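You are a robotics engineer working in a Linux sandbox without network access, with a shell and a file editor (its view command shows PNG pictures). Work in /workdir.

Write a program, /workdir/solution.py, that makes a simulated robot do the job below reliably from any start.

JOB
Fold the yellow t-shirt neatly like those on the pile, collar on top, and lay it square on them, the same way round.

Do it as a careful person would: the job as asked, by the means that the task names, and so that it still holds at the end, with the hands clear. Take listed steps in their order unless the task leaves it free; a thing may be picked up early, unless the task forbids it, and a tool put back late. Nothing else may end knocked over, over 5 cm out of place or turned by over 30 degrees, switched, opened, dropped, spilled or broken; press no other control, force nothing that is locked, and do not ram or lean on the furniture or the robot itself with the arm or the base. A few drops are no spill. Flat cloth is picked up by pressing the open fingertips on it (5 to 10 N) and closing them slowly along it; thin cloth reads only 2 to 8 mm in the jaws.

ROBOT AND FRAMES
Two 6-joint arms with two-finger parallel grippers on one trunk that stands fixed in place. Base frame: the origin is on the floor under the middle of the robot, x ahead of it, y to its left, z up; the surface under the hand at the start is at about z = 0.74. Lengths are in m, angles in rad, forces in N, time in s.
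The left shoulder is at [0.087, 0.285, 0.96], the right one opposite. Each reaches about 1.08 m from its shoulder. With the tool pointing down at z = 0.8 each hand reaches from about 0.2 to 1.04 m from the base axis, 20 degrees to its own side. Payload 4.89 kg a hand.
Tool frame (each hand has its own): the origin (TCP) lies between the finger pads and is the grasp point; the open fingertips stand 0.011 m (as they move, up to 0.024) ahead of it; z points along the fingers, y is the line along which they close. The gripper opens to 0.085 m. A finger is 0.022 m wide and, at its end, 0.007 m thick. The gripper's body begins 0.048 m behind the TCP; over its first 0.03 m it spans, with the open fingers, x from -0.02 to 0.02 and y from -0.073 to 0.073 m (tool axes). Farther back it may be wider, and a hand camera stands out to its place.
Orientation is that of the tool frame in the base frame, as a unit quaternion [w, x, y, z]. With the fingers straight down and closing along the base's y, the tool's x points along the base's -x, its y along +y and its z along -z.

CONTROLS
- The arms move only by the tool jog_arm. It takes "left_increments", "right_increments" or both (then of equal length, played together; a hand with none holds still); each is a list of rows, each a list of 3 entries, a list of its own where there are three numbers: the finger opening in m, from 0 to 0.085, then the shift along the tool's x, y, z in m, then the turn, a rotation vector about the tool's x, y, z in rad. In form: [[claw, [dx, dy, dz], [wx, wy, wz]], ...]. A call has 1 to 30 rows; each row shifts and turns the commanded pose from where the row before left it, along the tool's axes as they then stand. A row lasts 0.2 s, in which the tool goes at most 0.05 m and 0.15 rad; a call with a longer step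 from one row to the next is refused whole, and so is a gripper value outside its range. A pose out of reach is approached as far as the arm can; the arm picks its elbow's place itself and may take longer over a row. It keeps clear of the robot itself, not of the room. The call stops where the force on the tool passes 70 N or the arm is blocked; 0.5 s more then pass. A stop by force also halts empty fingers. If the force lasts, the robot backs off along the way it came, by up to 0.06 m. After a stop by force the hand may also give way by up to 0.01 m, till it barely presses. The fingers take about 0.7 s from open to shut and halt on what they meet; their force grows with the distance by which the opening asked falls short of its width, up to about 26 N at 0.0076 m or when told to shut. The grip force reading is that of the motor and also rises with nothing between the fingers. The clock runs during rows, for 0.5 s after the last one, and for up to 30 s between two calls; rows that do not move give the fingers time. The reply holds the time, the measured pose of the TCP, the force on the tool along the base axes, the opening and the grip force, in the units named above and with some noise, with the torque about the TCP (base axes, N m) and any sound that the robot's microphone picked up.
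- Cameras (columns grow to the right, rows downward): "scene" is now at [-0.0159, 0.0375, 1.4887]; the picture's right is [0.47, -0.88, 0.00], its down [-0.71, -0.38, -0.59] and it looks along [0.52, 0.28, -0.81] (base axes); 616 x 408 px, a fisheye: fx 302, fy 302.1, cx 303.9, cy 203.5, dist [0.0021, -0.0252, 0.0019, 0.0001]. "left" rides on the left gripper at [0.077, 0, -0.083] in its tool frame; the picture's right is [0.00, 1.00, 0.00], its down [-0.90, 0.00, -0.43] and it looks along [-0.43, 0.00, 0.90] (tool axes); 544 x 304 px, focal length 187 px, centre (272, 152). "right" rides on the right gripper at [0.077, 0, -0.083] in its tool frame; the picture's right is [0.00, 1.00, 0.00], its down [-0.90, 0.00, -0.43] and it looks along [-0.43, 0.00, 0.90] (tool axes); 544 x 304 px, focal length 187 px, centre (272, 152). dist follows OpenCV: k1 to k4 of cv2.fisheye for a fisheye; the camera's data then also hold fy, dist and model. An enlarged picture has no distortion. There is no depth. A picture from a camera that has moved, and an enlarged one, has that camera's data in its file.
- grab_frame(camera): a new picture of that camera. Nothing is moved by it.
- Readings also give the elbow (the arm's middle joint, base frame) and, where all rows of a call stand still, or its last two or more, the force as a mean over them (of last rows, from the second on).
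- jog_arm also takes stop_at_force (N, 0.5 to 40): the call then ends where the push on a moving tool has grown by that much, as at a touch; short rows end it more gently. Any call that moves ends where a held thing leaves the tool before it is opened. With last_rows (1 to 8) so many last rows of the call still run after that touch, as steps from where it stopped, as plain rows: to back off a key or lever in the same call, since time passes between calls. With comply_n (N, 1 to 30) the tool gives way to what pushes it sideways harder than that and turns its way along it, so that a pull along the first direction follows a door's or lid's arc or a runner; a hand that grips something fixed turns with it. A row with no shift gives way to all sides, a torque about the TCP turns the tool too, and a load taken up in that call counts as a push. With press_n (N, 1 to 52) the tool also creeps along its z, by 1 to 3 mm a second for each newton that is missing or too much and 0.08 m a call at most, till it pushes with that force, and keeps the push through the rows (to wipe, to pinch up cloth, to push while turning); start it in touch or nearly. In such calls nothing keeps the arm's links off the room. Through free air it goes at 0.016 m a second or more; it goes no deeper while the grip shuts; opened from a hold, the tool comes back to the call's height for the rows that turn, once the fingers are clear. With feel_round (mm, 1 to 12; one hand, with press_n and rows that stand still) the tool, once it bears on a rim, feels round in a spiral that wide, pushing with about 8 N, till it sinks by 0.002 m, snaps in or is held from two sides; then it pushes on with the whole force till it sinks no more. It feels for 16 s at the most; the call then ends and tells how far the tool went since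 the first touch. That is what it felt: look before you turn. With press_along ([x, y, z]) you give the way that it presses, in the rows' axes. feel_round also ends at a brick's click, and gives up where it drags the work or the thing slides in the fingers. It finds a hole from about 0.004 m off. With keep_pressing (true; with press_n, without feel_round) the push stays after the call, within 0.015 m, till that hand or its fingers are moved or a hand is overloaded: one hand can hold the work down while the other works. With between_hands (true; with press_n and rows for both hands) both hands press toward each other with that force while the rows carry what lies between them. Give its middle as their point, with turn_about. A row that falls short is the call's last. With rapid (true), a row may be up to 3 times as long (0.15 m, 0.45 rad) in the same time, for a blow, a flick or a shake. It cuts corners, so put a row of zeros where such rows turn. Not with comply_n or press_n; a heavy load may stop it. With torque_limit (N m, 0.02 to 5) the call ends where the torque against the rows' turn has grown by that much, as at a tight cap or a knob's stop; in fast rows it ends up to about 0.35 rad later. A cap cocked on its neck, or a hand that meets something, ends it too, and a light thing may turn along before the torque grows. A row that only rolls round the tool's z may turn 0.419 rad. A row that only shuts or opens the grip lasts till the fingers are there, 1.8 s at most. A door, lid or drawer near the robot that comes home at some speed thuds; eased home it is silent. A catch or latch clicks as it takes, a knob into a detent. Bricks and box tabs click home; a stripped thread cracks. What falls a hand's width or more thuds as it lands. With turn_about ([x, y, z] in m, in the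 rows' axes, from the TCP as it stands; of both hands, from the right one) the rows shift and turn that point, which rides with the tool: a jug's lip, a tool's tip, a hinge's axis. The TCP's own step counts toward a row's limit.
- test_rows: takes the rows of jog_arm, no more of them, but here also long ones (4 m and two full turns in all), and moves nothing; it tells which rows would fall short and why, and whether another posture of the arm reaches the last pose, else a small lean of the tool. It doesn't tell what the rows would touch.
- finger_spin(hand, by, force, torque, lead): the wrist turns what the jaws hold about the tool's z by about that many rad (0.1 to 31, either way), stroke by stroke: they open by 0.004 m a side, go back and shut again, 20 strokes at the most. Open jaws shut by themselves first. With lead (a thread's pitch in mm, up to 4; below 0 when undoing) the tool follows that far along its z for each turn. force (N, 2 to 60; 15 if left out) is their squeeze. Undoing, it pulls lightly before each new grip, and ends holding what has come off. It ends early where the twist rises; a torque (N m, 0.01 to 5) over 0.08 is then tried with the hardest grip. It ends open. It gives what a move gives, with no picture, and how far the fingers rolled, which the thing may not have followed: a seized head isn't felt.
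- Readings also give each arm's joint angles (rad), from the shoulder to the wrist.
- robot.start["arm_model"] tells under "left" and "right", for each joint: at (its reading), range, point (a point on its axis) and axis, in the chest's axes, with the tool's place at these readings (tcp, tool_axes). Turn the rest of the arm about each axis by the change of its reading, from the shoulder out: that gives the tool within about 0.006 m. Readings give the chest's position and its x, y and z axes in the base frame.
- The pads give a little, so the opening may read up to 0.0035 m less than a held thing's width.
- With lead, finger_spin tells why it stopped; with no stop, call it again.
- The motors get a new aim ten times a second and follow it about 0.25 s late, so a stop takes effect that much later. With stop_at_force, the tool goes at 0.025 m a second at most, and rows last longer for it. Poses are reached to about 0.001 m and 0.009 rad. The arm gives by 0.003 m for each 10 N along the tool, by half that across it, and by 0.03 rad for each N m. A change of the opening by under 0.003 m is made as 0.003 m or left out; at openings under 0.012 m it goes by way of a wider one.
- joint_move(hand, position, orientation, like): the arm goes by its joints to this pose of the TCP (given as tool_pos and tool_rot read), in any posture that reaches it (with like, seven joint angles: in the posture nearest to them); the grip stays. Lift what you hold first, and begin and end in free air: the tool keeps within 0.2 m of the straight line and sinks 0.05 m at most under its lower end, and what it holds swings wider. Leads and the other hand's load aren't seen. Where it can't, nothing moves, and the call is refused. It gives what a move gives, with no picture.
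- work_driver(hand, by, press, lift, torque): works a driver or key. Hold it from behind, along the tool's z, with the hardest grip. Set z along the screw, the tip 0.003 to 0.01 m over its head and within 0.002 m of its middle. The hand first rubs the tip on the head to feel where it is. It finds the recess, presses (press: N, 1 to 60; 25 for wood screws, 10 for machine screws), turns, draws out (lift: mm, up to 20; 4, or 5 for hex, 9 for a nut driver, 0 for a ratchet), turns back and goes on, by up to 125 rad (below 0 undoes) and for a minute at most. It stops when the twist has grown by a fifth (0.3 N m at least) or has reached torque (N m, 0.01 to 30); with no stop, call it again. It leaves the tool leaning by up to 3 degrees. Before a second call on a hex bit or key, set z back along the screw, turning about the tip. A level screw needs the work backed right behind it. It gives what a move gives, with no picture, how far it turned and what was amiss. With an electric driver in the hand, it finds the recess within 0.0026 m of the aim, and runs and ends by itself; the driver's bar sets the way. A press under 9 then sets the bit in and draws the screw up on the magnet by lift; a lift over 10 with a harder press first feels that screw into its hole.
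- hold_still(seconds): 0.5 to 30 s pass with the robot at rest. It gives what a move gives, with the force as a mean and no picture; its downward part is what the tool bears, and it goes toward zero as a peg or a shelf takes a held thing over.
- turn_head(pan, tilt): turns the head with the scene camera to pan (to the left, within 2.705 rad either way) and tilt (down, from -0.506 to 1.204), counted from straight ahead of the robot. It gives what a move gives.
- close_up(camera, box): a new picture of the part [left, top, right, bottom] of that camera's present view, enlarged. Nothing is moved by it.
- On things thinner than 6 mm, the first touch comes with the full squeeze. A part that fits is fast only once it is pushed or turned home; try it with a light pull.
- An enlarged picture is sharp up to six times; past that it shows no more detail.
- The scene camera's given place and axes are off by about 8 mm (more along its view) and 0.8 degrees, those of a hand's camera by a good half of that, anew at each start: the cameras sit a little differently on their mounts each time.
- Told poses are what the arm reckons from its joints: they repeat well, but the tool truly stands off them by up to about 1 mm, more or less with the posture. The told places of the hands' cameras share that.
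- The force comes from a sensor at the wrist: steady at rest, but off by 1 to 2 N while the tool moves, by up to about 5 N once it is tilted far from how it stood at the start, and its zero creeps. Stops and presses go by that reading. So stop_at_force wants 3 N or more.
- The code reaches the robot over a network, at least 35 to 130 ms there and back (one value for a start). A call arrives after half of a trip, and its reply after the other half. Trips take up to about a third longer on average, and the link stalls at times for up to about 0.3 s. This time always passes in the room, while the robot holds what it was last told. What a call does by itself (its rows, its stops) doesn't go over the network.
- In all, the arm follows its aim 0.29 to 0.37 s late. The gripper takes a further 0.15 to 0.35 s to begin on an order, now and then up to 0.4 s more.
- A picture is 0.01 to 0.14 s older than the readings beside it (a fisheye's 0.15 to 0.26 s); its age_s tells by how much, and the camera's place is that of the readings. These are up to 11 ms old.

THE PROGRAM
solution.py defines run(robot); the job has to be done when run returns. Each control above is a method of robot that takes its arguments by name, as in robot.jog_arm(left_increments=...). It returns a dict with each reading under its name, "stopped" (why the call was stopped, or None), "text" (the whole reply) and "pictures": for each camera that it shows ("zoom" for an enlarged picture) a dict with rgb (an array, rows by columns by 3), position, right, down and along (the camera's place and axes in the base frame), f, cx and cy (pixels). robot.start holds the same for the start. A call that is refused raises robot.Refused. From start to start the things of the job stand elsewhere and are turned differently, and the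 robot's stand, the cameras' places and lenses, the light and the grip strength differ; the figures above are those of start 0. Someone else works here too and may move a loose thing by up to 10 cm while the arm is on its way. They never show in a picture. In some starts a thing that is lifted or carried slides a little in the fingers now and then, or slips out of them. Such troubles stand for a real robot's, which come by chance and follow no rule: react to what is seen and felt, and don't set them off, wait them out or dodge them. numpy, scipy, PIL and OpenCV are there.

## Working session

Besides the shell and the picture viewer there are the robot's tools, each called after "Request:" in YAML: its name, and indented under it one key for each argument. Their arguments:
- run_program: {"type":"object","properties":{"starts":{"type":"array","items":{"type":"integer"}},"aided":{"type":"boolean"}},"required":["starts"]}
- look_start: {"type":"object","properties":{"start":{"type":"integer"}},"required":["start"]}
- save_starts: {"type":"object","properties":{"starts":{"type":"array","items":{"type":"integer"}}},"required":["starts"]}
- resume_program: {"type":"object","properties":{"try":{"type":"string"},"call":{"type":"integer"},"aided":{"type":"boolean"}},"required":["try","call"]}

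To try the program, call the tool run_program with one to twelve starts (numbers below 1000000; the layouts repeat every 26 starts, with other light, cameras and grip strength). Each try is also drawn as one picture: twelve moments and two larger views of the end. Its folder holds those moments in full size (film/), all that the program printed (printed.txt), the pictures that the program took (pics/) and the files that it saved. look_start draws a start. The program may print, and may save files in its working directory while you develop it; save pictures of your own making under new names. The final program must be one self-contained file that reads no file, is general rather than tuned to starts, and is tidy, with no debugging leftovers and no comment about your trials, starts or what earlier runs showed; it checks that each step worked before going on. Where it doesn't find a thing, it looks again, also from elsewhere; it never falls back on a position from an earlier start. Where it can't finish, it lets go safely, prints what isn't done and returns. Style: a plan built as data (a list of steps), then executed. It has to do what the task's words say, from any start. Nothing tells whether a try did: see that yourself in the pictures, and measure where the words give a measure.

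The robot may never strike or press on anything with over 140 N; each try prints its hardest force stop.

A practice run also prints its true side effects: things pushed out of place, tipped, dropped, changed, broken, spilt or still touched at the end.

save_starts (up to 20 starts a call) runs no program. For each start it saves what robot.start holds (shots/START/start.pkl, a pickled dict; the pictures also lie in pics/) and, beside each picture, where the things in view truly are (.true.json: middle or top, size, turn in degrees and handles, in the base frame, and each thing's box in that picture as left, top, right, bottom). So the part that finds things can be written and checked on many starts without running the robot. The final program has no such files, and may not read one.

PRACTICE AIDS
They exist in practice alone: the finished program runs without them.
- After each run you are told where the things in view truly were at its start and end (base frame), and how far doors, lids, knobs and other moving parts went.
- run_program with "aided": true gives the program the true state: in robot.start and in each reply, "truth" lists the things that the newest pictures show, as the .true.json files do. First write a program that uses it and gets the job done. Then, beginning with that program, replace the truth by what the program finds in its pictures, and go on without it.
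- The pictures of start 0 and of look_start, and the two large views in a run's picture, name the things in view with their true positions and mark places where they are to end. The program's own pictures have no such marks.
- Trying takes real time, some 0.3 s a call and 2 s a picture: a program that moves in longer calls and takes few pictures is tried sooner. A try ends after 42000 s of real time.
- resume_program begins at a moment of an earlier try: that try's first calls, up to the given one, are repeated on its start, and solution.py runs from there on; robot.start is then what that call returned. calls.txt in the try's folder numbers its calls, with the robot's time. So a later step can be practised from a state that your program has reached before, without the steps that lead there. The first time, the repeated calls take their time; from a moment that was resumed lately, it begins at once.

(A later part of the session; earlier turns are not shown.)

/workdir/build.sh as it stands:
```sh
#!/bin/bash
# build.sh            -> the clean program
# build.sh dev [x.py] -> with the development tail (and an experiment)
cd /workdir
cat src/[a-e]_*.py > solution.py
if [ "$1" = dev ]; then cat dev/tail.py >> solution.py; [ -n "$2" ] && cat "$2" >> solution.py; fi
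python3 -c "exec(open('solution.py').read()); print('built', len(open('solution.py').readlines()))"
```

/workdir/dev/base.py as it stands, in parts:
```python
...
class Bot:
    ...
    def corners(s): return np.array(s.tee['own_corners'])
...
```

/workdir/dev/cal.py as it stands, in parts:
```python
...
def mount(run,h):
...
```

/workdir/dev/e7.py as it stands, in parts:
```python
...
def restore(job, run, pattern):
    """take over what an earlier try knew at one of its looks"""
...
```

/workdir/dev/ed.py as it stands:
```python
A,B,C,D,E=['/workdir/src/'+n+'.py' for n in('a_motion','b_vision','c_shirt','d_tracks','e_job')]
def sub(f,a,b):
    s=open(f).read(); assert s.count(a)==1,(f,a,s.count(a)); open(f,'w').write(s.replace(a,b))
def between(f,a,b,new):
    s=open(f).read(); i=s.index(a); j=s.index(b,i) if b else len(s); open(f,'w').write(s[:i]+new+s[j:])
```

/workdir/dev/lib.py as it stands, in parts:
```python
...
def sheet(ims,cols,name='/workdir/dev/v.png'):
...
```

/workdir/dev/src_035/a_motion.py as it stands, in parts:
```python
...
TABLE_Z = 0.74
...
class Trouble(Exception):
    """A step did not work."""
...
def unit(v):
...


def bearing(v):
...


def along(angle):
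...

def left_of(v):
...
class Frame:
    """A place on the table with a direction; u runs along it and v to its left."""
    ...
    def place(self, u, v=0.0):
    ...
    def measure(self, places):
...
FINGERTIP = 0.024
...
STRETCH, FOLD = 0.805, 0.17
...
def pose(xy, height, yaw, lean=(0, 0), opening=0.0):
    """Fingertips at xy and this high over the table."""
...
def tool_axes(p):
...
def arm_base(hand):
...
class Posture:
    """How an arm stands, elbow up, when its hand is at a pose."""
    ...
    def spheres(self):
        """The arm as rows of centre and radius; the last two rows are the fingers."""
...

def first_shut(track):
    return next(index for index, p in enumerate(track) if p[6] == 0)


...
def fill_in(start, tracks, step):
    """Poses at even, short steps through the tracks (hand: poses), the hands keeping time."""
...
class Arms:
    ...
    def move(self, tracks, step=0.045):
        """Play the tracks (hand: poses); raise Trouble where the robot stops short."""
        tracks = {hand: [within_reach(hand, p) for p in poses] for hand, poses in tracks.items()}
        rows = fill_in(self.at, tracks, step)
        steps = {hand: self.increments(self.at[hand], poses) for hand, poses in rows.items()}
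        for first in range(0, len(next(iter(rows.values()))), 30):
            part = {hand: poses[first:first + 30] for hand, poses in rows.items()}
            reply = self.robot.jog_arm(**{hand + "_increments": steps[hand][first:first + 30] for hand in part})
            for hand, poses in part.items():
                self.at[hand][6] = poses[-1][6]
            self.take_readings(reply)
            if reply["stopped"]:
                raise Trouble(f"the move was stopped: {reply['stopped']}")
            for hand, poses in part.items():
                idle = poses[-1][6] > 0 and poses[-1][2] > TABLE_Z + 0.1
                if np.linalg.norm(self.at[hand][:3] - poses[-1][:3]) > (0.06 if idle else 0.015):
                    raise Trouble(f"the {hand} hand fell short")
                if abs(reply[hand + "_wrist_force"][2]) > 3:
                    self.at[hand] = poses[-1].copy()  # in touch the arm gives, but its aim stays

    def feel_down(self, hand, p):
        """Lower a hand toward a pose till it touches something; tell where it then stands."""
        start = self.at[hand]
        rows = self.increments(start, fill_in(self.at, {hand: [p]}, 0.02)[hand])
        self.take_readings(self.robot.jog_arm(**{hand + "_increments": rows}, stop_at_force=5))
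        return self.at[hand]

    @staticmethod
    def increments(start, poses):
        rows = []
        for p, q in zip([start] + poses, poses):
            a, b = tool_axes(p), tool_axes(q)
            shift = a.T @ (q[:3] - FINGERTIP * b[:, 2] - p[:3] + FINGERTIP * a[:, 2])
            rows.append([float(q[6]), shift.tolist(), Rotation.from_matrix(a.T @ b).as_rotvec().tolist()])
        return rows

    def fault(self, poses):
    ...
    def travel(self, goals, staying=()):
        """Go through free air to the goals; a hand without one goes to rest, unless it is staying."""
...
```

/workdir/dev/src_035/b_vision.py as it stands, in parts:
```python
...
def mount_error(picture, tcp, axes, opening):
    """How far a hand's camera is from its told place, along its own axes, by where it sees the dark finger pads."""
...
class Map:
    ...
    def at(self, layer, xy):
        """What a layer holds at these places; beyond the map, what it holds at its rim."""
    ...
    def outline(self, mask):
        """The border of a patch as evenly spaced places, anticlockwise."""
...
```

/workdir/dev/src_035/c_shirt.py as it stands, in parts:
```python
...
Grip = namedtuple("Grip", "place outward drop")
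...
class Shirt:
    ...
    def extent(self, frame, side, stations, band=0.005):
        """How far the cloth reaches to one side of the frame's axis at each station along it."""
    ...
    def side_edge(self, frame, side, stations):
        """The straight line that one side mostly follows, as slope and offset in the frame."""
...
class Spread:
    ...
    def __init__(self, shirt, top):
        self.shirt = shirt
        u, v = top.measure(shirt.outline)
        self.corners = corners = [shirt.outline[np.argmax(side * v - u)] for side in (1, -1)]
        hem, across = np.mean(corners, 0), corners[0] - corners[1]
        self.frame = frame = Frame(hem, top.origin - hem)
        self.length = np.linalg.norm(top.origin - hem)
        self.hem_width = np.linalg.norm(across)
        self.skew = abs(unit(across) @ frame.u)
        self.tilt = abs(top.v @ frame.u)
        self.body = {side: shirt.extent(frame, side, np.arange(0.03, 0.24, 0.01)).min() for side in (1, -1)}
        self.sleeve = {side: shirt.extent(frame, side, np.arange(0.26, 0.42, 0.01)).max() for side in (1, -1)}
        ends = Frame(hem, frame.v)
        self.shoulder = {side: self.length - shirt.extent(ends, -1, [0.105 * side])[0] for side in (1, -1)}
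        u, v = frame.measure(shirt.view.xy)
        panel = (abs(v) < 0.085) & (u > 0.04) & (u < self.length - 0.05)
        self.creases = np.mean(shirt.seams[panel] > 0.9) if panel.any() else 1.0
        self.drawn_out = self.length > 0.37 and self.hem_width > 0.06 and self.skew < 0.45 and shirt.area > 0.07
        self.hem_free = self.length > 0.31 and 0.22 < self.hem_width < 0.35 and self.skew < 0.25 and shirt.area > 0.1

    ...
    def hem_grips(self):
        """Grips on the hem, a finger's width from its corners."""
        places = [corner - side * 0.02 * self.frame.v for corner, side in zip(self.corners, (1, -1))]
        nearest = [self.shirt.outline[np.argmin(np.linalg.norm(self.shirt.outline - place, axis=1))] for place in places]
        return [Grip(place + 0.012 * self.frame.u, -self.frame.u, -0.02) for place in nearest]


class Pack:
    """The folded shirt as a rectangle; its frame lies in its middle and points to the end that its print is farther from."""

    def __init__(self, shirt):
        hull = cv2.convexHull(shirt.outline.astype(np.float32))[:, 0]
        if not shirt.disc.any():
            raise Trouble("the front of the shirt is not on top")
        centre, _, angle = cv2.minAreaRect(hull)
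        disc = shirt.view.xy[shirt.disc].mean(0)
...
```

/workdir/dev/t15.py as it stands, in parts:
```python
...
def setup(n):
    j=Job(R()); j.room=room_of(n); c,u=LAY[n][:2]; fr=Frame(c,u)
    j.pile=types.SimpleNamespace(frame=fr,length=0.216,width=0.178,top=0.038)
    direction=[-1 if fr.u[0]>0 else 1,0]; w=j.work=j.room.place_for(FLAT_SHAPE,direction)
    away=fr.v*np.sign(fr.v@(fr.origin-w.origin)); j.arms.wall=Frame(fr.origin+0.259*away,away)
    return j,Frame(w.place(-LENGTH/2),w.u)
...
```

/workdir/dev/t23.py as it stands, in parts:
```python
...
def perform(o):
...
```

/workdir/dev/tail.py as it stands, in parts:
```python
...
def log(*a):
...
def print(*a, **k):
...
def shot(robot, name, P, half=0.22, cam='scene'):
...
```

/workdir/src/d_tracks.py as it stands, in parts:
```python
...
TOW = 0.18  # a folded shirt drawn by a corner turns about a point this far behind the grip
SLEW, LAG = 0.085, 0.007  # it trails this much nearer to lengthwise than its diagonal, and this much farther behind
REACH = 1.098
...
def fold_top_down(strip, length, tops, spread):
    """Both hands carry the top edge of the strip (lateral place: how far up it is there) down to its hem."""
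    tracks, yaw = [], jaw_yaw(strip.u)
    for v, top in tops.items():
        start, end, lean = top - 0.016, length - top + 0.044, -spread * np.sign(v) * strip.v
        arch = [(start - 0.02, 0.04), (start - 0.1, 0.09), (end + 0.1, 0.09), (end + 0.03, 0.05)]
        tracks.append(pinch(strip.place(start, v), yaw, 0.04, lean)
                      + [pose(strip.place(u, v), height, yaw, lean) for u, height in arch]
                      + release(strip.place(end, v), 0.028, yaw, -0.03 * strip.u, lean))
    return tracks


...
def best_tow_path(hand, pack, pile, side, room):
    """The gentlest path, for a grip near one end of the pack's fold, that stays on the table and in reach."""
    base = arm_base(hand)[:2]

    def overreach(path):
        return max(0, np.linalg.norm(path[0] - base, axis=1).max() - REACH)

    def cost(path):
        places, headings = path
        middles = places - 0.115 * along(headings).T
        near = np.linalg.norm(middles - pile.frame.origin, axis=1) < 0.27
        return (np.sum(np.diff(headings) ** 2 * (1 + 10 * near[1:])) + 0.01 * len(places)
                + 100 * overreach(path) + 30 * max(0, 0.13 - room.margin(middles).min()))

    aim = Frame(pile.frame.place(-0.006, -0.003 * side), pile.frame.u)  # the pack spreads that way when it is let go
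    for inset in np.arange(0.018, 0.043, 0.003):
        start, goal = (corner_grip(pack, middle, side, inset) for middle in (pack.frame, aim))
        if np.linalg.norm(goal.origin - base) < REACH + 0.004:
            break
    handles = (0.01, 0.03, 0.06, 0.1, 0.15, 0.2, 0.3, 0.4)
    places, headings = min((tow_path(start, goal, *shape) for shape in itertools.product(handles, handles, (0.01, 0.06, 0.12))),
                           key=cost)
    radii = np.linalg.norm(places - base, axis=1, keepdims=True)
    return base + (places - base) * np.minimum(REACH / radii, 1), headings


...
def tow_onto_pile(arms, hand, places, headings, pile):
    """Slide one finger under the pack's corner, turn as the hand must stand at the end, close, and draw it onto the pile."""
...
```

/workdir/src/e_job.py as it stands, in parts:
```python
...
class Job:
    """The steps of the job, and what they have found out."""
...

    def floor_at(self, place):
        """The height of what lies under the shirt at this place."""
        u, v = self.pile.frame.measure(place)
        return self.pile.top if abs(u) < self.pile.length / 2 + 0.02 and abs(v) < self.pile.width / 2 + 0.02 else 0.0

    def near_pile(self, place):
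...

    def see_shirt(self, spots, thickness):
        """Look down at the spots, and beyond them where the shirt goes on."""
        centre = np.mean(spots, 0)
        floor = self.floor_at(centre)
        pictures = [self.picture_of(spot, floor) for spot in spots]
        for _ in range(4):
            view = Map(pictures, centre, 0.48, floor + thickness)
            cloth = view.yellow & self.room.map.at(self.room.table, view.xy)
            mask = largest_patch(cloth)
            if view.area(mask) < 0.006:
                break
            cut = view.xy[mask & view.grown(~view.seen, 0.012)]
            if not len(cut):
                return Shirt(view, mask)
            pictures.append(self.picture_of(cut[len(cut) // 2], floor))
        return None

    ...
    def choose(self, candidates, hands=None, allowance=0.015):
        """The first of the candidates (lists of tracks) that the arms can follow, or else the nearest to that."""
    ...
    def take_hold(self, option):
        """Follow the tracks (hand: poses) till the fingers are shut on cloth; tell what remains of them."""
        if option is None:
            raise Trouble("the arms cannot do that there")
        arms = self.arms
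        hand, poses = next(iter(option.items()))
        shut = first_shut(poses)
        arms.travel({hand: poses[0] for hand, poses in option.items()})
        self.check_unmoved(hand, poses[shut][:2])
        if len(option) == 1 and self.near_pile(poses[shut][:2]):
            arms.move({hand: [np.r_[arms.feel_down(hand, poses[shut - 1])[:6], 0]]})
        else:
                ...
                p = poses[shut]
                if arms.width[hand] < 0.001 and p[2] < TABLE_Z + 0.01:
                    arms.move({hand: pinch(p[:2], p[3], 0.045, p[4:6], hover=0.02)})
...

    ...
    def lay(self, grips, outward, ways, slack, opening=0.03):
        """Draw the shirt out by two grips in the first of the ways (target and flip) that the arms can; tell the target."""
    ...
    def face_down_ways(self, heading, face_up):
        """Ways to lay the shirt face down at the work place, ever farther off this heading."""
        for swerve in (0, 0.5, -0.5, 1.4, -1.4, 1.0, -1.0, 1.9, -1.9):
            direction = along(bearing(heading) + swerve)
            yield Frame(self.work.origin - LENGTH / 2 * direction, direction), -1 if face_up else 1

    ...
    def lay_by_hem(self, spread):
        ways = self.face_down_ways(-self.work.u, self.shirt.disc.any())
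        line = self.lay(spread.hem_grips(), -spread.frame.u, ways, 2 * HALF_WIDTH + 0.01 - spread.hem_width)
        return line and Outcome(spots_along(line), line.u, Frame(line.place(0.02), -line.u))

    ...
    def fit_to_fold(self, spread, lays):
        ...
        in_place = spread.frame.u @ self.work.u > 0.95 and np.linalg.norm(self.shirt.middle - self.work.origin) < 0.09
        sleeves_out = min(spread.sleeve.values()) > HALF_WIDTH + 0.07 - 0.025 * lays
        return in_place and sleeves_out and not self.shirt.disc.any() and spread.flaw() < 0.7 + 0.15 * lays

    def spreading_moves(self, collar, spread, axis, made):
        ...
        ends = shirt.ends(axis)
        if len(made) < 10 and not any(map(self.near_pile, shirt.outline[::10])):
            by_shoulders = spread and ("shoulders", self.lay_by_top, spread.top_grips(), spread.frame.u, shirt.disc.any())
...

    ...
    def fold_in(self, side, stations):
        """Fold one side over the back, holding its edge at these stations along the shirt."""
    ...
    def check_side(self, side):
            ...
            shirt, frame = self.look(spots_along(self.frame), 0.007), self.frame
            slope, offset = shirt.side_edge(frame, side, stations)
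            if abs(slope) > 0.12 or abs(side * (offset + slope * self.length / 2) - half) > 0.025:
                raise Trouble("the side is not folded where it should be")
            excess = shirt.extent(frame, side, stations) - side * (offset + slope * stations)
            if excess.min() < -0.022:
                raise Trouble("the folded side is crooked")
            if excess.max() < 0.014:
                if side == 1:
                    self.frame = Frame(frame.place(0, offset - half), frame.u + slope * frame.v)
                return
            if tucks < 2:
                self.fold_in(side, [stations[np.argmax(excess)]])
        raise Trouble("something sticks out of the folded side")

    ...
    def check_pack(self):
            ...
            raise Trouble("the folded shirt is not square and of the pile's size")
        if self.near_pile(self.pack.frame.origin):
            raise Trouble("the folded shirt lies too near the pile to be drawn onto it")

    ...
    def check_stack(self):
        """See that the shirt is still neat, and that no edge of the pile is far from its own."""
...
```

```bash
cd /workdir; python3 - <<'EOF'
exec(open('dev/ed.py').read())
# 1 never ask for more than the arm's length
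sub(A,'''def first_shut(track):''','''def drawn_in(hand, p):
    """The pose itself, or where it lies beyond the outstretched arm, the farthest one on the way to it."""
    beyond = max(0, Posture(hand, p).stretch - STRETCH - 0.005)
    return p - np.r_[beyond * unit(p[:2] - arm_base(hand)[:2]), np.zeros(5)]


def first_shut(track):''')
sub(A,'''        rows = fill_in(self.at, tracks, step)
        steps =''','''        rows = {hand: [drawn_in(hand, p) for p in poses] for hand, poses in fill_in(self.at, tracks, step).items()}
        steps =''')
# 2 weak pinch
sub(E,"if arms.width[hand] < 0.001 and p[2] < TABLE_Z + 0.01:","if arms.width[hand] < 0.0014 and p[2] < TABLE_Z + 0.01:")
# 3 side check
between(E,'''            slope, offset = shirt.side_edge(frame, side, stations)
            if abs(slope) > 0.12''','''            if tucks < 2:''','''            slope, offset = shirt.side_edge(frame, side, stations)
            in_place = abs(slope) < 0.1 and abs(side * (offset + slope * self.length / 2) - half) < 0.02
            excess = shirt.extent(frame, side, stations) - (side * (offset + slope * stations) if in_place else half)
            if excess.min() < -0.022:
                raise Trouble("the folded side is crooked")
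            if excess.max() < 0.014:
                if side == 1:
                    self.frame = Frame(frame.place(0, offset - half), frame.u + slope * frame.v)
                return
''')
sub(E,"self.fold_in(side, [stations[np.argmax(excess)]])","self.fold_in(side, [max(stations[np.argmax(excess)], 0.03)])")
# 4 nearness to the pile
between(E,'''    def floor_at(self, place):''','''    def see_shirt''','''    def floor_at(self, place):
        """The height of what lies under the shirt at this place."""
        return self.pile.top if self.pile.distance(place) < 0.02 else 0.0

''')
sub(C,'''    @staticmethod
    def patch(view, near):''','''    def distance(self, places):
        """How far the nearest of these places lies outside its edges."""
        u, v = self.frame.measure(places)
        return np.min(np.maximum(abs(u) - self.length / 2, abs(v) - self.width / 2))

    @staticmethod
    def patch(view, near):''')
sub(E,"if len(option) == 1 and self.near_pile(poses[shut][:2]):","if len(option) == 1 and poses[shut][2] < TABLE_Z + 0.02 and self.pile.distance(poses[shut][:2]) < 0.06:")
sub(E,"not any(map(self.near_pile, shirt.outline[::10])):","self.pile.distance(shirt.outline) > 0.04:")
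sub(E,"if self.near_pile(self.pack.frame.origin):","if self.pile.distance(self.shirt.outline) < 0.06:")
sub(E,'''        """Ways to lay the shirt face down at the work place, ever farther off this heading."""
        for swerve in (0, 0.5, -0.5, 1.4, -1.4, 1.0, -1.0, 1.9, -1.9):
            direction = along(bearing(heading) + swerve)
''','''        """Ways to lay the shirt face down at the work place: on this heading, or else partly turned to it."""
        off_pile = np.sign(left_of(heading) @ (self.work.origin - self.pile.frame.origin))
        for swerve in (0, 0.5, -0.5, 1.4, -1.4, 1.0, -1.0, 1.9, -1.9):
            direction = along(bearing(heading) + off_pile * swerve)
''')
# 5, 6
sub(C,"self.hem_free = self.length > 0.31 and 0.22 < self.hem_width < 0.35 and self.skew < 0.25 and shirt.area > 0.1","self.hem_free = self.length > 0.22 and 0.22 < self.hem_width < 0.35 and self.skew < 0.3 and shirt.area > 0.075")
sub(E,"HALF_WIDTH + 0.07 - 0.025 * lays","HALF_WIDTH + 0.07 - 0.012 * lays")
# 7
sub(D,"length - top + 0.044","length - top + 0.057")
sub(D,"SLEW, LAG = 0.085, 0.007","SLEW, LAG = 0.1, 0.007")
sub(D,"pile.frame.place(-0.006, -0.003 * side)","pile.frame.place(-0.004)")
EOF
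grep -n "near_pile" src/*.py dev/*.py | head; grep -E 'SPREAD|LOOK' runs/036_start85/log.txt | sed -E "s/\{'name.*//; s/'body.*'creases/creases/" | cut -c1-260 | tail -n 14;  grep -E 'SPREAD|LOOK' runs/036_start78/log.txt | sed -E "s/\{'name.*//; s/'body.*'creases/creases/" | cut -c1-260 | head -5
```

```text
[ 4576] LOOK 13 call 151 area 0.133 
[ 4576] SPREAD {'corners': '', 'frame': (array([0.752, 0.3  ]), array([-0.101, -0.995])), 'length': 0.4, 'hem_width': 0.306, 'skew': 0.039, 'tilt': 0.125, creases': 0.014, 'drawn_out': 1.0, 'hem_free': 1.0} flaw 1.32
[ 4796] LOOK 14 call 160 area 0.044 
[ 5100] LOOK 15 call 175 area 0.09 
[ 5100] SPREAD {'corners': '', 'frame': (array([0.919, 0.207]), array([-0.983,  0.182])), 'length': 0.257, 'hem_width': 0.473, 'skew': 0.489, 'tilt': 0.134, creases': 0.068, 'drawn_out': 0.0, 'hem_free': 0.0} flaw 6.4
[ 5396] LOOK 16 call 188 area 0.131 
[ 5396] SPREAD {'corners': '', 'frame': (array([0.771, 0.297]), array([-0.148, -0.989])), 'length': 0.399, 'hem_width': 0.294, 'skew': 0.023, 'tilt': 0.083, creases': 0.028, 'drawn_out': 1.0, 'hem_free': 1.0} flaw 1.15
[ 5632] LOOK 17 call 197 area 0.063 
[ 5895] LOOK 18 call 211 area 0.094 
[ 5895] SPREAD {'corners': '', 'frame': (array([0.686, 0.088]), array([0.953, 0.302])), 'length': 0.252, 'hem_width': 0.308, 'skew': 0.309, 'tilt': 0.007, creases': 0.005, 'drawn_out': 0.0, 'hem_free': 0.0} flaw 6.58
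[ 6106] LOOK 19 call 220 area 0.045 
[ 6399] LOOK 20 call 233 area 0.065 
[ 6399] SPREAD {'corners': '', 'frame': (array([0.865, 0.169]), array([ 0.998, -0.067])), 'length': 0.062, 'hem_width': 0.448, 'skew': 0.475, 'tilt': 0.359, creases': 1.0, 'drawn_out': 0.0, 'hem_free': 0.0} flaw 46.28
[ 6602] LOOK 21 call 242 area 0.052 
[   39] LOOK 2 call 12 area 0.027 
[  454] LOOK 3 call 21 area 0.045 
[ 1045] LOOK 4 call 41 area 0.107 
[ 1339] LOOK 5 call 50 area 0.055 
[ 1339] SPREAD {'corners': '', 'frame': (array([0.757, 0.04 ]), array([-0.49 , -0.872])), 'length': 0.11, 'hem_width': 0.456, 'skew': 0.064, 'tilt': 0.006, creases': 0.0, 'drawn_out': 0.0, 'hem_free': 0.0} flaw 46.28
```

```bash
cd /workdir; python3 - <<'EOF'
exec(open('dev/ed.py').read())
sub(C,"self.hem_width < 0.35 and self.skew < 0.3 and","self.hem_width < 0.35 and self.skew < 0.4 and")
between(C,'''        places = [corner - side * 0.02 * self.frame.v''','''class Pack''','''        across = unit(self.corners[0] - self.corners[1])
        places = [corner - side * 0.02 * across for corner, side in zip(self.corners, (1, -1))]
        nearest = [self.shirt.outline[np.argmin(np.linalg.norm(self.shirt.outline - place, axis=1))] for place in places]
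        return [Grip(place - 0.012 * left_of(across), left_of(across), -0.02) for place in nearest]


''')
sub(E,'''        line = self.lay(spread.hem_grips(), -spread.frame.u, ways,''','''        grips = spread.hem_grips()
        line = self.lay(grips, grips[0].outward, ways,''')
EOF
cat dev/e7.py; cat dev/tw.py; grep -n 'STEP\|PILE\|PACK' runs/036_start80/log.txt | cut -c1-200 | tail -n 9; ls runs/036_start80/pics | head -8
```

```text
import types
def restore(job, run, pattern):
    """take over what an earlier try knew at one of its looks"""
    D = pickle.load(open(sorted(glob.glob(f'/workdir/runs/{run}_start{START()}/look*{pattern}.pkl'))[-1], 'rb'))
    f = sorted(glob.glob(f'/workdir/runs/{run}_start{START()}/pics/*scene*.png'))[1]
    p = {k: np.array(v) if isinstance(v, list) else v for k, v in json.load(open(f[:-4] + '.json')).items()}; p['rgb'] = cv2.imread(f)[..., ::-1].copy()
    job.room = Room([p]); job.work = Frame(*D['work']); o, u, L, W, top = D['pile']
    job.take_pile(types.SimpleNamespace(frame=Frame(o, u), length=L, width=W, top=top))
    v = Map(D['pictures'], D['middle'], 0.48, D['args'][1]); job.shirt = Shirt(v, largest_patch(v.yellow & job.room.map.at(job.room.table, v.xy)))
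    if D['frame']: job.frame, job.length = Frame(*D['frame']), D['length']
def main(robot):
    job = Job(robot); restore(job, '025', 'check_pack'); job.pack = Pack(job.shirt)
    hand = 'left' if job.pile.frame.origin[1] > 0 else 'right'
    p = job.arms.at[hand]; pic = robot.grab_frame(camera=hand)['pictures'][hand]; ax = tool_axes(p)
    e = mount_error(pic, p[:3] - FINGERTIP * ax[:, 2], ax, job.arms.width[hand])
    if e is not None: job.mount[hand] = e
    path = best_tow_path(hand, job.pack, job.pile, np.sign(job.arms.wall.u @ job.pile.frame.v), job.room)
    rest = job.take_hold(job.choose([tow_onto_pile(job.arms, hand, *path, job.pile)], [hand]))[hand]
    n = len(rest) - 3
    for a, b in ((0, n - 8), (n - 8, n - 5), (n - 5, n - 2), (n - 2, n), (n, n + 3)):
        job.arms.move({hand: rest[a:b]}); save('tow', robot.grab_frame(camera=hand)['pictures'][hand]['rgb']); log('AT', rest[b - 1], [t['centre'] for k, t in robot.truth.items() if 'red' in k], robot.tee and robot.tee['corners'])
    NOW[0] = 'check_stack'
    try: job.check_stack()
    except Trouble as t: print(t)
import cv2,glob,sys,numpy as np,re
r=sorted(glob.glob('/workdir/runs/*'))[-1] if len(sys.argv)<2 else sys.argv[1]
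print(re.sub(r'l:\[[^]]*\] F\[[^]]*\] w[0-9.]* ','','\n'.join(l[:330] for l in open(r+'/log.txt').read().split('\n'))))
fs=sorted(glob.glob(r+'/v*.png')); ims=[cv2.imread(f) for f in fs]; ims=[cv2.resize(i,(500,280)) if i.shape[0]!=i.shape[1] else np.pad(cv2.resize(i[130:-130,130:-130],(280,280)),((0,0),(0,220),(0,0))) for i in ims]
cv2.imwrite('/workdir/dev/v.png',np.vstack([np.hstack(ims[:3]),np.hstack(ims[3:6])]))
85:[ 2129] STEP fold the collar down to the hem call 73
90:[ 2449] STEP find the pile again call 77
92:[ 2463] PILE [ 1.142 -0.655] [0.665 0.747] 0.219 0.18 0.038 [0.867 0.093] {'folded red t-shirt': {'name': 'folded red t-shirt', 'centre': [1.138, -0.65, 0.771], 'size': [0.189, 0.229, 0.021], 'yaw'
93:[ 2463] STEP find the shirt neatly folded call 79
96:[ 2475] PACK {'frame': (array([ 0.755, -0.047]), array([ 1.   , -0.009])), 'length': 0.205, 'width': 0.182, 'sticking_out': 0.006, 'fill': 0.945}
97:[ 2475] STEP draw it onto the pile call 81
103:[ 2970] STEP find it square on the pile call 86
106:[ 2979] PACK {'frame': (array([ 1.127, -0.652]), array([0.616, 0.788])), 'length': 0.218, 'width': 0.192, 'sticking_out': 0.007, 'fill': 0.912}
108:[ 2979] STEP take the hands clear call 88
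000_left.json
000_left.png
000_right.json
000_right.png
000_scene.json
000_scene.png
001_left.json
001_left.png
```

```bash
cd /workdir; cat > dev/e11.py <<'EOF'
import types
exec(open('/workdir/dev/e7.py').read().split('def main')[0])
def peek(robot, job, name):
    shot(robot, name, np.r_[job.pile.frame.origin + [0, 0.05], 0.8], 0.24); log('TOP', name, robot.tee and (robot.tee['top_z'], robot.tee['corners']))
def check(job):
    NOW[0] = 'check_stack'
    try: job.check_stack()
    except Trouble as t: print(t)
    print('top', job.robot.tee['top_z'])
def main(robot):
    job = Job(robot); restore(job, '036', 'check_pack'); job.pack = Pack(job.shirt); arms = job.arms; pile = job.pile
    hand = 'right'
    p = job.arms.at[hand]; pic = robot.grab_frame(camera=hand)['pictures'][hand]; ax = tool_axes(p)
    e = mount_error(pic, p[:3] - FINGERTIP * ax[:, 2], ax, job.arms.width[hand])
    if e is not None: job.mount[hand] = e
    robot.turn_head(pan=-0.5, tilt=0.55)
    exec(open('/workdir/dev/e11b.py').read(), globals())
    go(robot, job, arms, pile, hand)
EOF
cat > dev/e11b.py <<'EOF'
def go(robot, job, arms, pile, hand):
    path = best_tow_path(hand, job.pack, job.pile, np.sign(job.arms.wall.u @ job.pile.frame.v), job.room)
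    rest = job.take_hold(job.choose([tow_onto_pile(job.arms, hand, *path, job.pile)], [hand], 0.025))[hand]
    n = len(rest) - 3
    for a, b in ((0, n - 15), (n - 15, n - 10), (n - 10, n - 6), (n - 6, n - 2), (n - 2, n), (n, n + 3)):
        job.arms.move({hand: rest[a:b]}); peek(robot, job, 'tow')
    check(job)
    out = unit(pile.frame.origin - arm_base(hand)[:2]); c = pile.frame.origin - 0.005 * out
    for d in (0, 0.02):
        tr = [pose(c + d * left_of(out), pile.top + h, bearing(out), 1.05 * out, 0.085) for h in (0.1, 0.022, 0.022, 0.022, 0.1)]
        if d == 0: arms.travel({hand: tr[0]})
        arms.move({hand: tr[:4]}); peek(robot, job, 'press'); arms.move({hand: tr[4:]})
    peek(robot, job, 'after'); check(job)
EOF
./build.sh dev dev/e11.py
```

```text
built 1493
```

Request:
resume_program:
  try: "036_start80"
  call: 81
  aided: true

```text
start 80: the program ran to its end; ended at 219 s after 24 calls; force stops 0; side effects: none; picture: runs/037_start80/film.png
truly, at the start (base frame, m): yellow t-shirt middle [0.696, -0.197, 0.774], its own corners (two of the hem, then the upper outer ends) [[0.702, -0.233, 0.741], [0.667, -0.185, 0.741], [0.606, -0.153, 0.741], [0.763, -0.201, 0.741]], the middle of its top edge [0.675, -0.175, 0.803], 17% lying open
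truly, at the end (base frame, m): yellow t-shirt middle [1.119, -0.656, 0.795], its own corners (two of the hem, then the upper outer ends) [[1.17, -0.562, 0.796], [1.233, -0.599, 0.794], [1.102, -0.613, 0.801], [1.105, -0.658, 0.803]], the middle of its top edge [1.18, -0.6, 0.787], 28% lying open; folded red t-shirt middle [1.138, -0.65, 0.771], turned -44.0 degrees; folded teal t-shirt middle [1.142, -0.64, 0.75], turned -46.0 degrees
EXC AttributeError: 'types.SimpleNamespace' object has no attribute 'distance'
```

```bash
cd /workdir; sed -i 's/job.take_pile(types.SimpleNamespace(frame=Frame(o, u), length=L, width=W, top=top))/pl = Pile.__new__(Pile); pl.__dict__.update(frame=Frame(o, u), length=L, width=W, top=top); job.take_pile(pl)/' dev/e7.py; sed -i 's/j.pile=types.SimpleNamespace(frame=fr,length=0.216,width=0.178,top=0.038)/j.pile=Pile.__new__(Pile); j.pile.__dict__.update(frame=fr,length=0.216,width=0.178,top=0.038)/' dev/t15.py; grep -E 'TOP|Error' runs/037_start80/log.txt | cut -c1-200; cat > dev/sh.py <<'EOF'
"""sh.py DIR [size] [cols]: all saved views of a try"""
exec(open('/workdir/dev/lib.py').read())
r=sys.argv[1]; n=int(sys.argv[2]) if len(sys.argv)>2 else 460
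sheet([cv2.resize(cv2.imread(f)[...,::-1],(n,n),interpolation=cv2.INTER_AREA) for f in sorted(glob.glob(r+'/v*.png'))],int(sys.argv[3]) if len(sys.argv)>3 else 4)
EOF
python3 dev/sh.py runs/037_start80 560 3
```

```text
[ 1675] TOP tow (0.796, [[1.014, -0.335, 0.754], [1.171, -0.345, 0.754], [1.185, -0.133, 0.742], [1.008, -0.134, 0.753]])
[ 1721] TOP tow (0.86, [[1.052, -0.475, 0.792], [1.175, -0.501, 0.828], [1.255, -0.332, 0.742], [1.082, -0.289, 0.752]])
[ 1759] TOP tow (0.861, [[1.047, -0.582, 0.787], [1.16, -0.618, 0.827], [1.258, -0.454, 0.742], [1.09, -0.397, 0.752]])
[ 1800] TOP tow (0.857, [[1.015, -0.647, 0.793], [1.139, -0.731, 0.829], [1.261, -0.572, 0.772], [1.118, -0.477, 0.749]])
[ 1826] TOP tow (0.826, [[0.996, -0.676, 0.793], [1.118, -0.787, 0.797], [1.262, -0.627, 0.781], [1.116, -0.512, 0.79]])
[ 1846] TOP tow (0.826, [[0.996, -0.675, 0.793], [1.12, -0.787, 0.796], [1.262, -0.626, 0.781], [1.116, -0.512, 0.789]])
AttributeError: 'types.SimpleNamespace' object has no attribute 'distance'
[ 1846] PRINT EXC AttributeError: 'types.SimpleNamespace' object has no attribute 'distance'
```

View /workdir/dev/v.png

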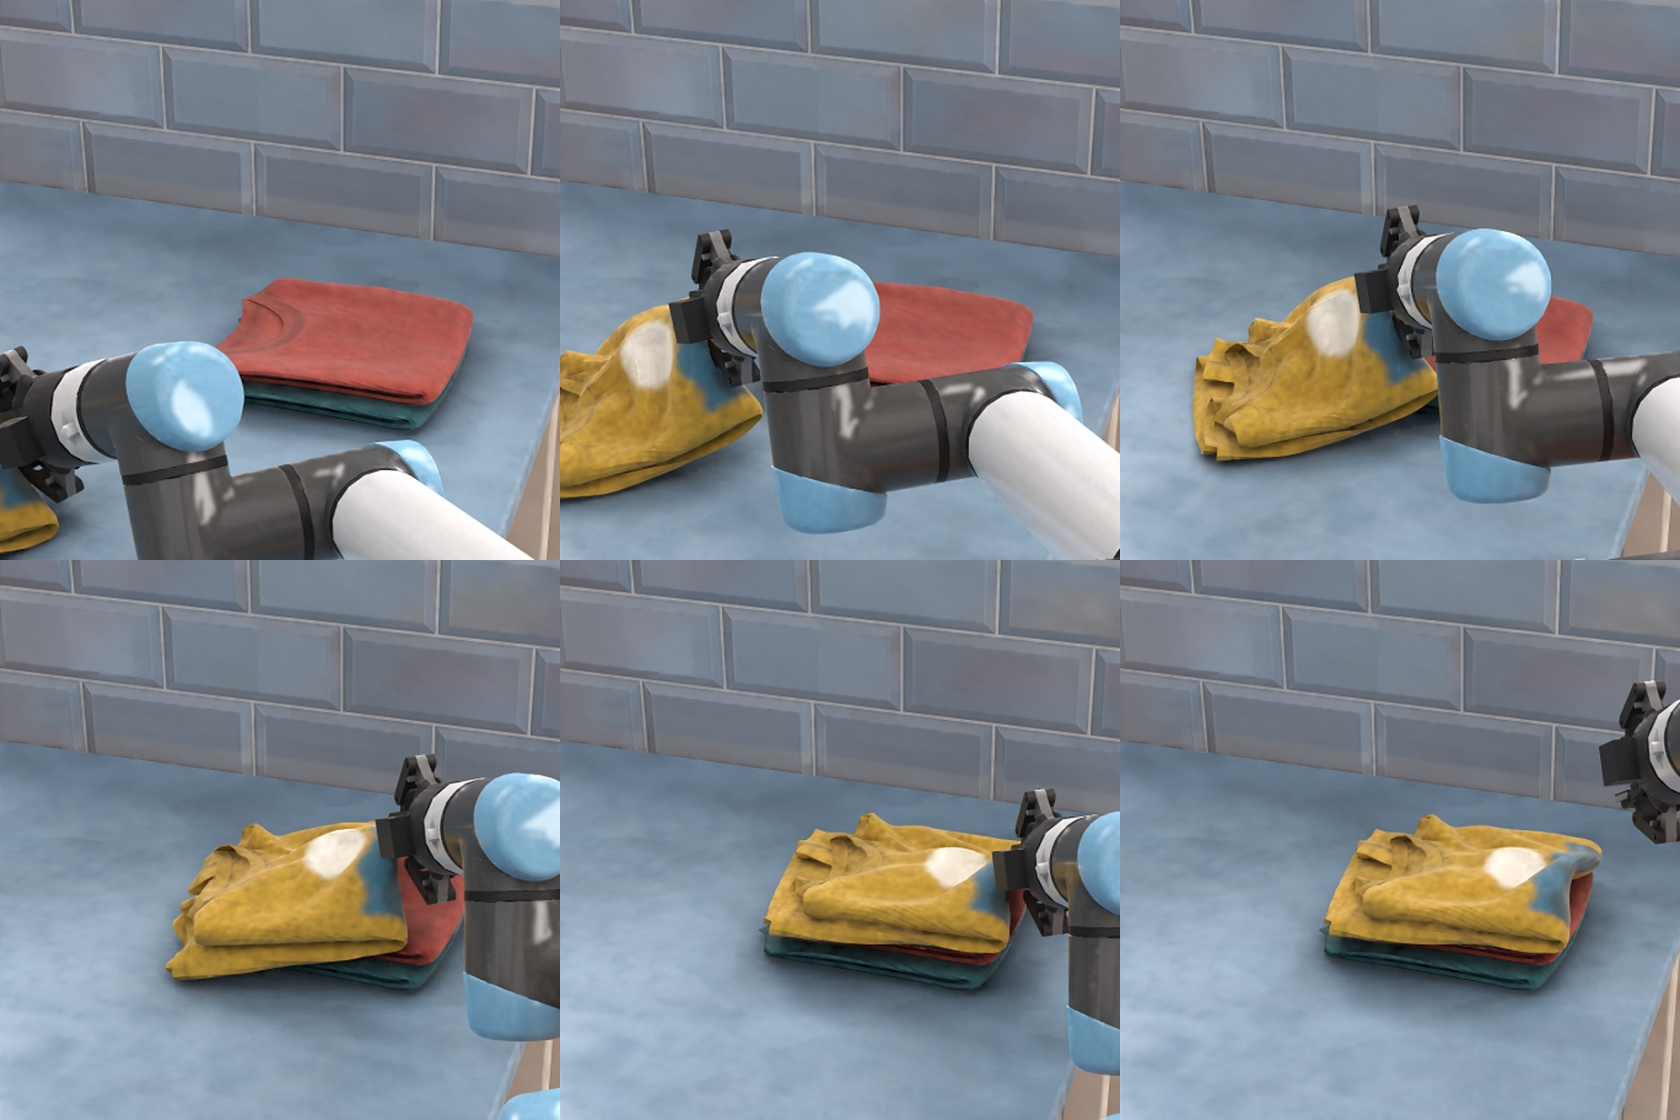

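```bash
cd /workdir; cat > dev/e11b.py <<'EOF'
def go(robot, job, arms, pile, hand):
    side = np.sign(job.arms.wall.u @ job.pile.frame.v)
    path = best_tow_path(hand, job.pack, job.pile, side, job.room)
    job.perform(job.choose([tow_onto_pile(job.arms, hand, *path, job.pile)], [hand], 0.025)); peek(robot, job, 'tow')
    for k, (u, v, w) in enumerate(((-0.075, 0.02, 0.05), (-0.02, 0.0, 0.085), (0.04, -0.035, 0.085))):
        c = pile.frame.place(u, side * v); out = unit(c - arm_base(hand)[:2])
        tr = [pose(c, pile.top + h, bearing(out), 1.05 * out, w) for h in (0.085, 0.05, 0.035, 0.02, 0.02, 0.02, 0.085)]
        if k == 0: arms.move({hand: [pose(c - 0.08 * out, pile.top + 0.14, bearing(out), 1.05 * out, w)]})
        arms.move({hand: tr[:6]}); peek(robot, job, 'press'); arms.move({hand: tr[6:]}); peek(robot, job, 'up')
    check(job); arms.travel({}); peek(robot, job, 'after')
EOF
./build.sh dev dev/e11.py; python3 - <<'EOF'
exec(open('/workdir/dev/t15.py').read().split("if __name__")[0])
c=np.array([1.11,-0.72]); out=unit(c-arm_base('right')[:2]); p=pose(c,0.06,bearing(out),1.05*out,0.05); q=Posture('right',p); print(q.roll,q.stretch,q.axes, q.spheres()[-12:])
EOF
```

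```text
built 1493
0.07820756175644156 0.8086708467092294 [[-0.478  0.275  0.834]
 [ 0.137  0.962 -0.238]
 [-0.867  0.    -0.498]] [[ 0.979 -0.683  0.878  0.042]
 [ 1.006 -0.69   0.862  0.042]
 [ 0.981 -0.683  0.808  0.03 ]
 [ 0.973 -0.681  0.783  0.03 ]
 [ 1.012 -0.692  0.904  0.02 ]
 [ 1.029 -0.697  0.894  0.02 ]
 [ 1.031 -0.745  0.84   0.02 ]
 [ 1.039 -0.716  0.84   0.02 ]
 [ 1.047 -0.686  0.84   0.02 ]
 [ 1.056 -0.657  0.84   0.02 ]
 [ 1.086 -0.739  0.81   0.013]
 [ 1.1   -0.691  0.81   0.013]]
```

Request:
resume_program:
  try: "036_start80"
  call: 81
  aided: true

```text
start 80: the program ran to its end; ended at 236 s after 33 calls; force stops 0; side effects: none; picture: runs/038_start80/film.png
truly, at the start (base frame, m): yellow t-shirt middle [0.696, -0.197, 0.774], its own corners (two of the hem, then the upper outer ends) [[0.702, -0.233, 0.741], [0.667, -0.185, 0.741], [0.606, -0.153, 0.741], [0.763, -0.201, 0.741]], the middle of its top edge [0.675, -0.175, 0.803], 17% lying open
truly, at the end (base frame, m): yellow t-shirt middle [1.117, -0.655, 0.794], its own corners (two of the hem, then the upper outer ends) [[1.171, -0.561, 0.796], [1.229, -0.602, 0.797], [1.1, -0.612, 0.799], [1.102, -0.656, 0.801]], the middle of its top edge [1.179, -0.598, 0.787], 27% lying open
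Offset [-0.008  0.018  0.048  0.216  0.192  0.555  0.026]
top 0.82
```

```bash
cd /workdir; grep -E 'TOP|Error|#' runs/038_start80/log.txt | sed -E 's/l:\[[^]]*\] F\[[^]]*\] w[0-9.]* //' | cut -c1-200; python3 dev/sh.py runs/038_start80 560 3
```

```text
[   13]   #3 t=195.1 r:[ 0.604 -0.09   0.875] F[0.7, 0.6, 0.2] w0.0453 
[   56]   #5 t=200.1 r:[ 0.662 -0.08   0.777] F[-0.1, -0.8, 1.4] w0.0059 
[  152]   #6 t=207.0 r:[ 1.092 -0.265  0.784] F[-0.1, 2.1, -1.9] w0.0059 
[  233]   #7 t=213.2 r:[ 1.045 -0.766  0.909] F[0.6, 0.0, -0.1] w0.0301 
[  237] TOP tow (0.824, [[0.994, -0.672, 0.793], [1.12, -0.786, 0.794], [1.26, -0.631, 0.787], [1.117, -0.51, 0.785]])
[  242]   #10 t=216.8 r:[ 1.01  -0.696  0.93 ] F[0.4, 0.1, 0.1] w0.0499 
[  261]   #11 t=219.2 r:[ 1.086 -0.718  0.81 ] F[0.7, 0.1, 2.8] w0.0499 
[  267] TOP press (0.818, [[0.994, -0.672, 0.793], [1.119, -0.785, 0.795], [1.26, -0.631, 0.787], [1.117, -0.51, 0.786]])
[  284]   #14 t=220.7 r:[ 1.087 -0.719  0.874] F[0.1, 0.6, -0.3] w0.0499 
[  287] TOP up (0.82, [[0.994, -0.672, 0.793], [1.121, -0.786, 0.794], [1.26, -0.631, 0.786], [1.117, -0.51, 0.785]])
[  304]   #17 t=223.2 r:[ 1.105 -0.665  0.81 ] F[0.7, 0.8, 1.4] w0.0849 
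[  310] TOP press (0.819, [[0.994, -0.672, 0.793], [1.121, -0.786, 0.795], [1.26, -0.631, 0.786], [1.117, -0.51, 0.785]])
[  324]   #20 t=224.6 r:[ 1.107 -0.665  0.873] F[0.2, 0.4, -0.2] w0.0849 
[  327] TOP up (0.82, [[0.994, -0.672, 0.793], [1.121, -0.786, 0.794], [1.26, -0.631, 0.786], [1.117, -0.51, 0.785]])
[  343]   #23 t=227.1 r:[ 1.117 -0.598  0.81 ] F[0.9, 1.0, 1.3] w0.0849 
[  349] TOP press (0.82, [[0.994, -0.672, 0.793], [1.121, -0.786, 0.794], [1.26, -0.631, 0.786], [1.117, -0.51, 0.787]])
[  364]   #26 t=228.5 r:[ 1.121 -0.598  0.873] F[0.3, 0.5, -0.6] w0.0849 
[  367] TOP up (0.82, [[0.994, -0.672, 0.793], [1.121, -0.786, 0.794], [1.26, -0.631, 0.786], [1.117, -0.51, 0.785]])
[  370]   #29 t=231.0 r:[ 0.965 -0.617  1.105] F[0.9, 0.6, 0.0] w0.0849 
[  377]   #31 t=235.4 r:[ 0.359 -0.31   1.027] F[0.2, -0.1, -0.1] w0.0849 
[  379] TOP after (0.82, [[0.994, -0.672, 0.793], [1.121, -0.786, 0.794], [1.26, -0.631, 0.786], [1.117, -0.51, 0.785]])
```

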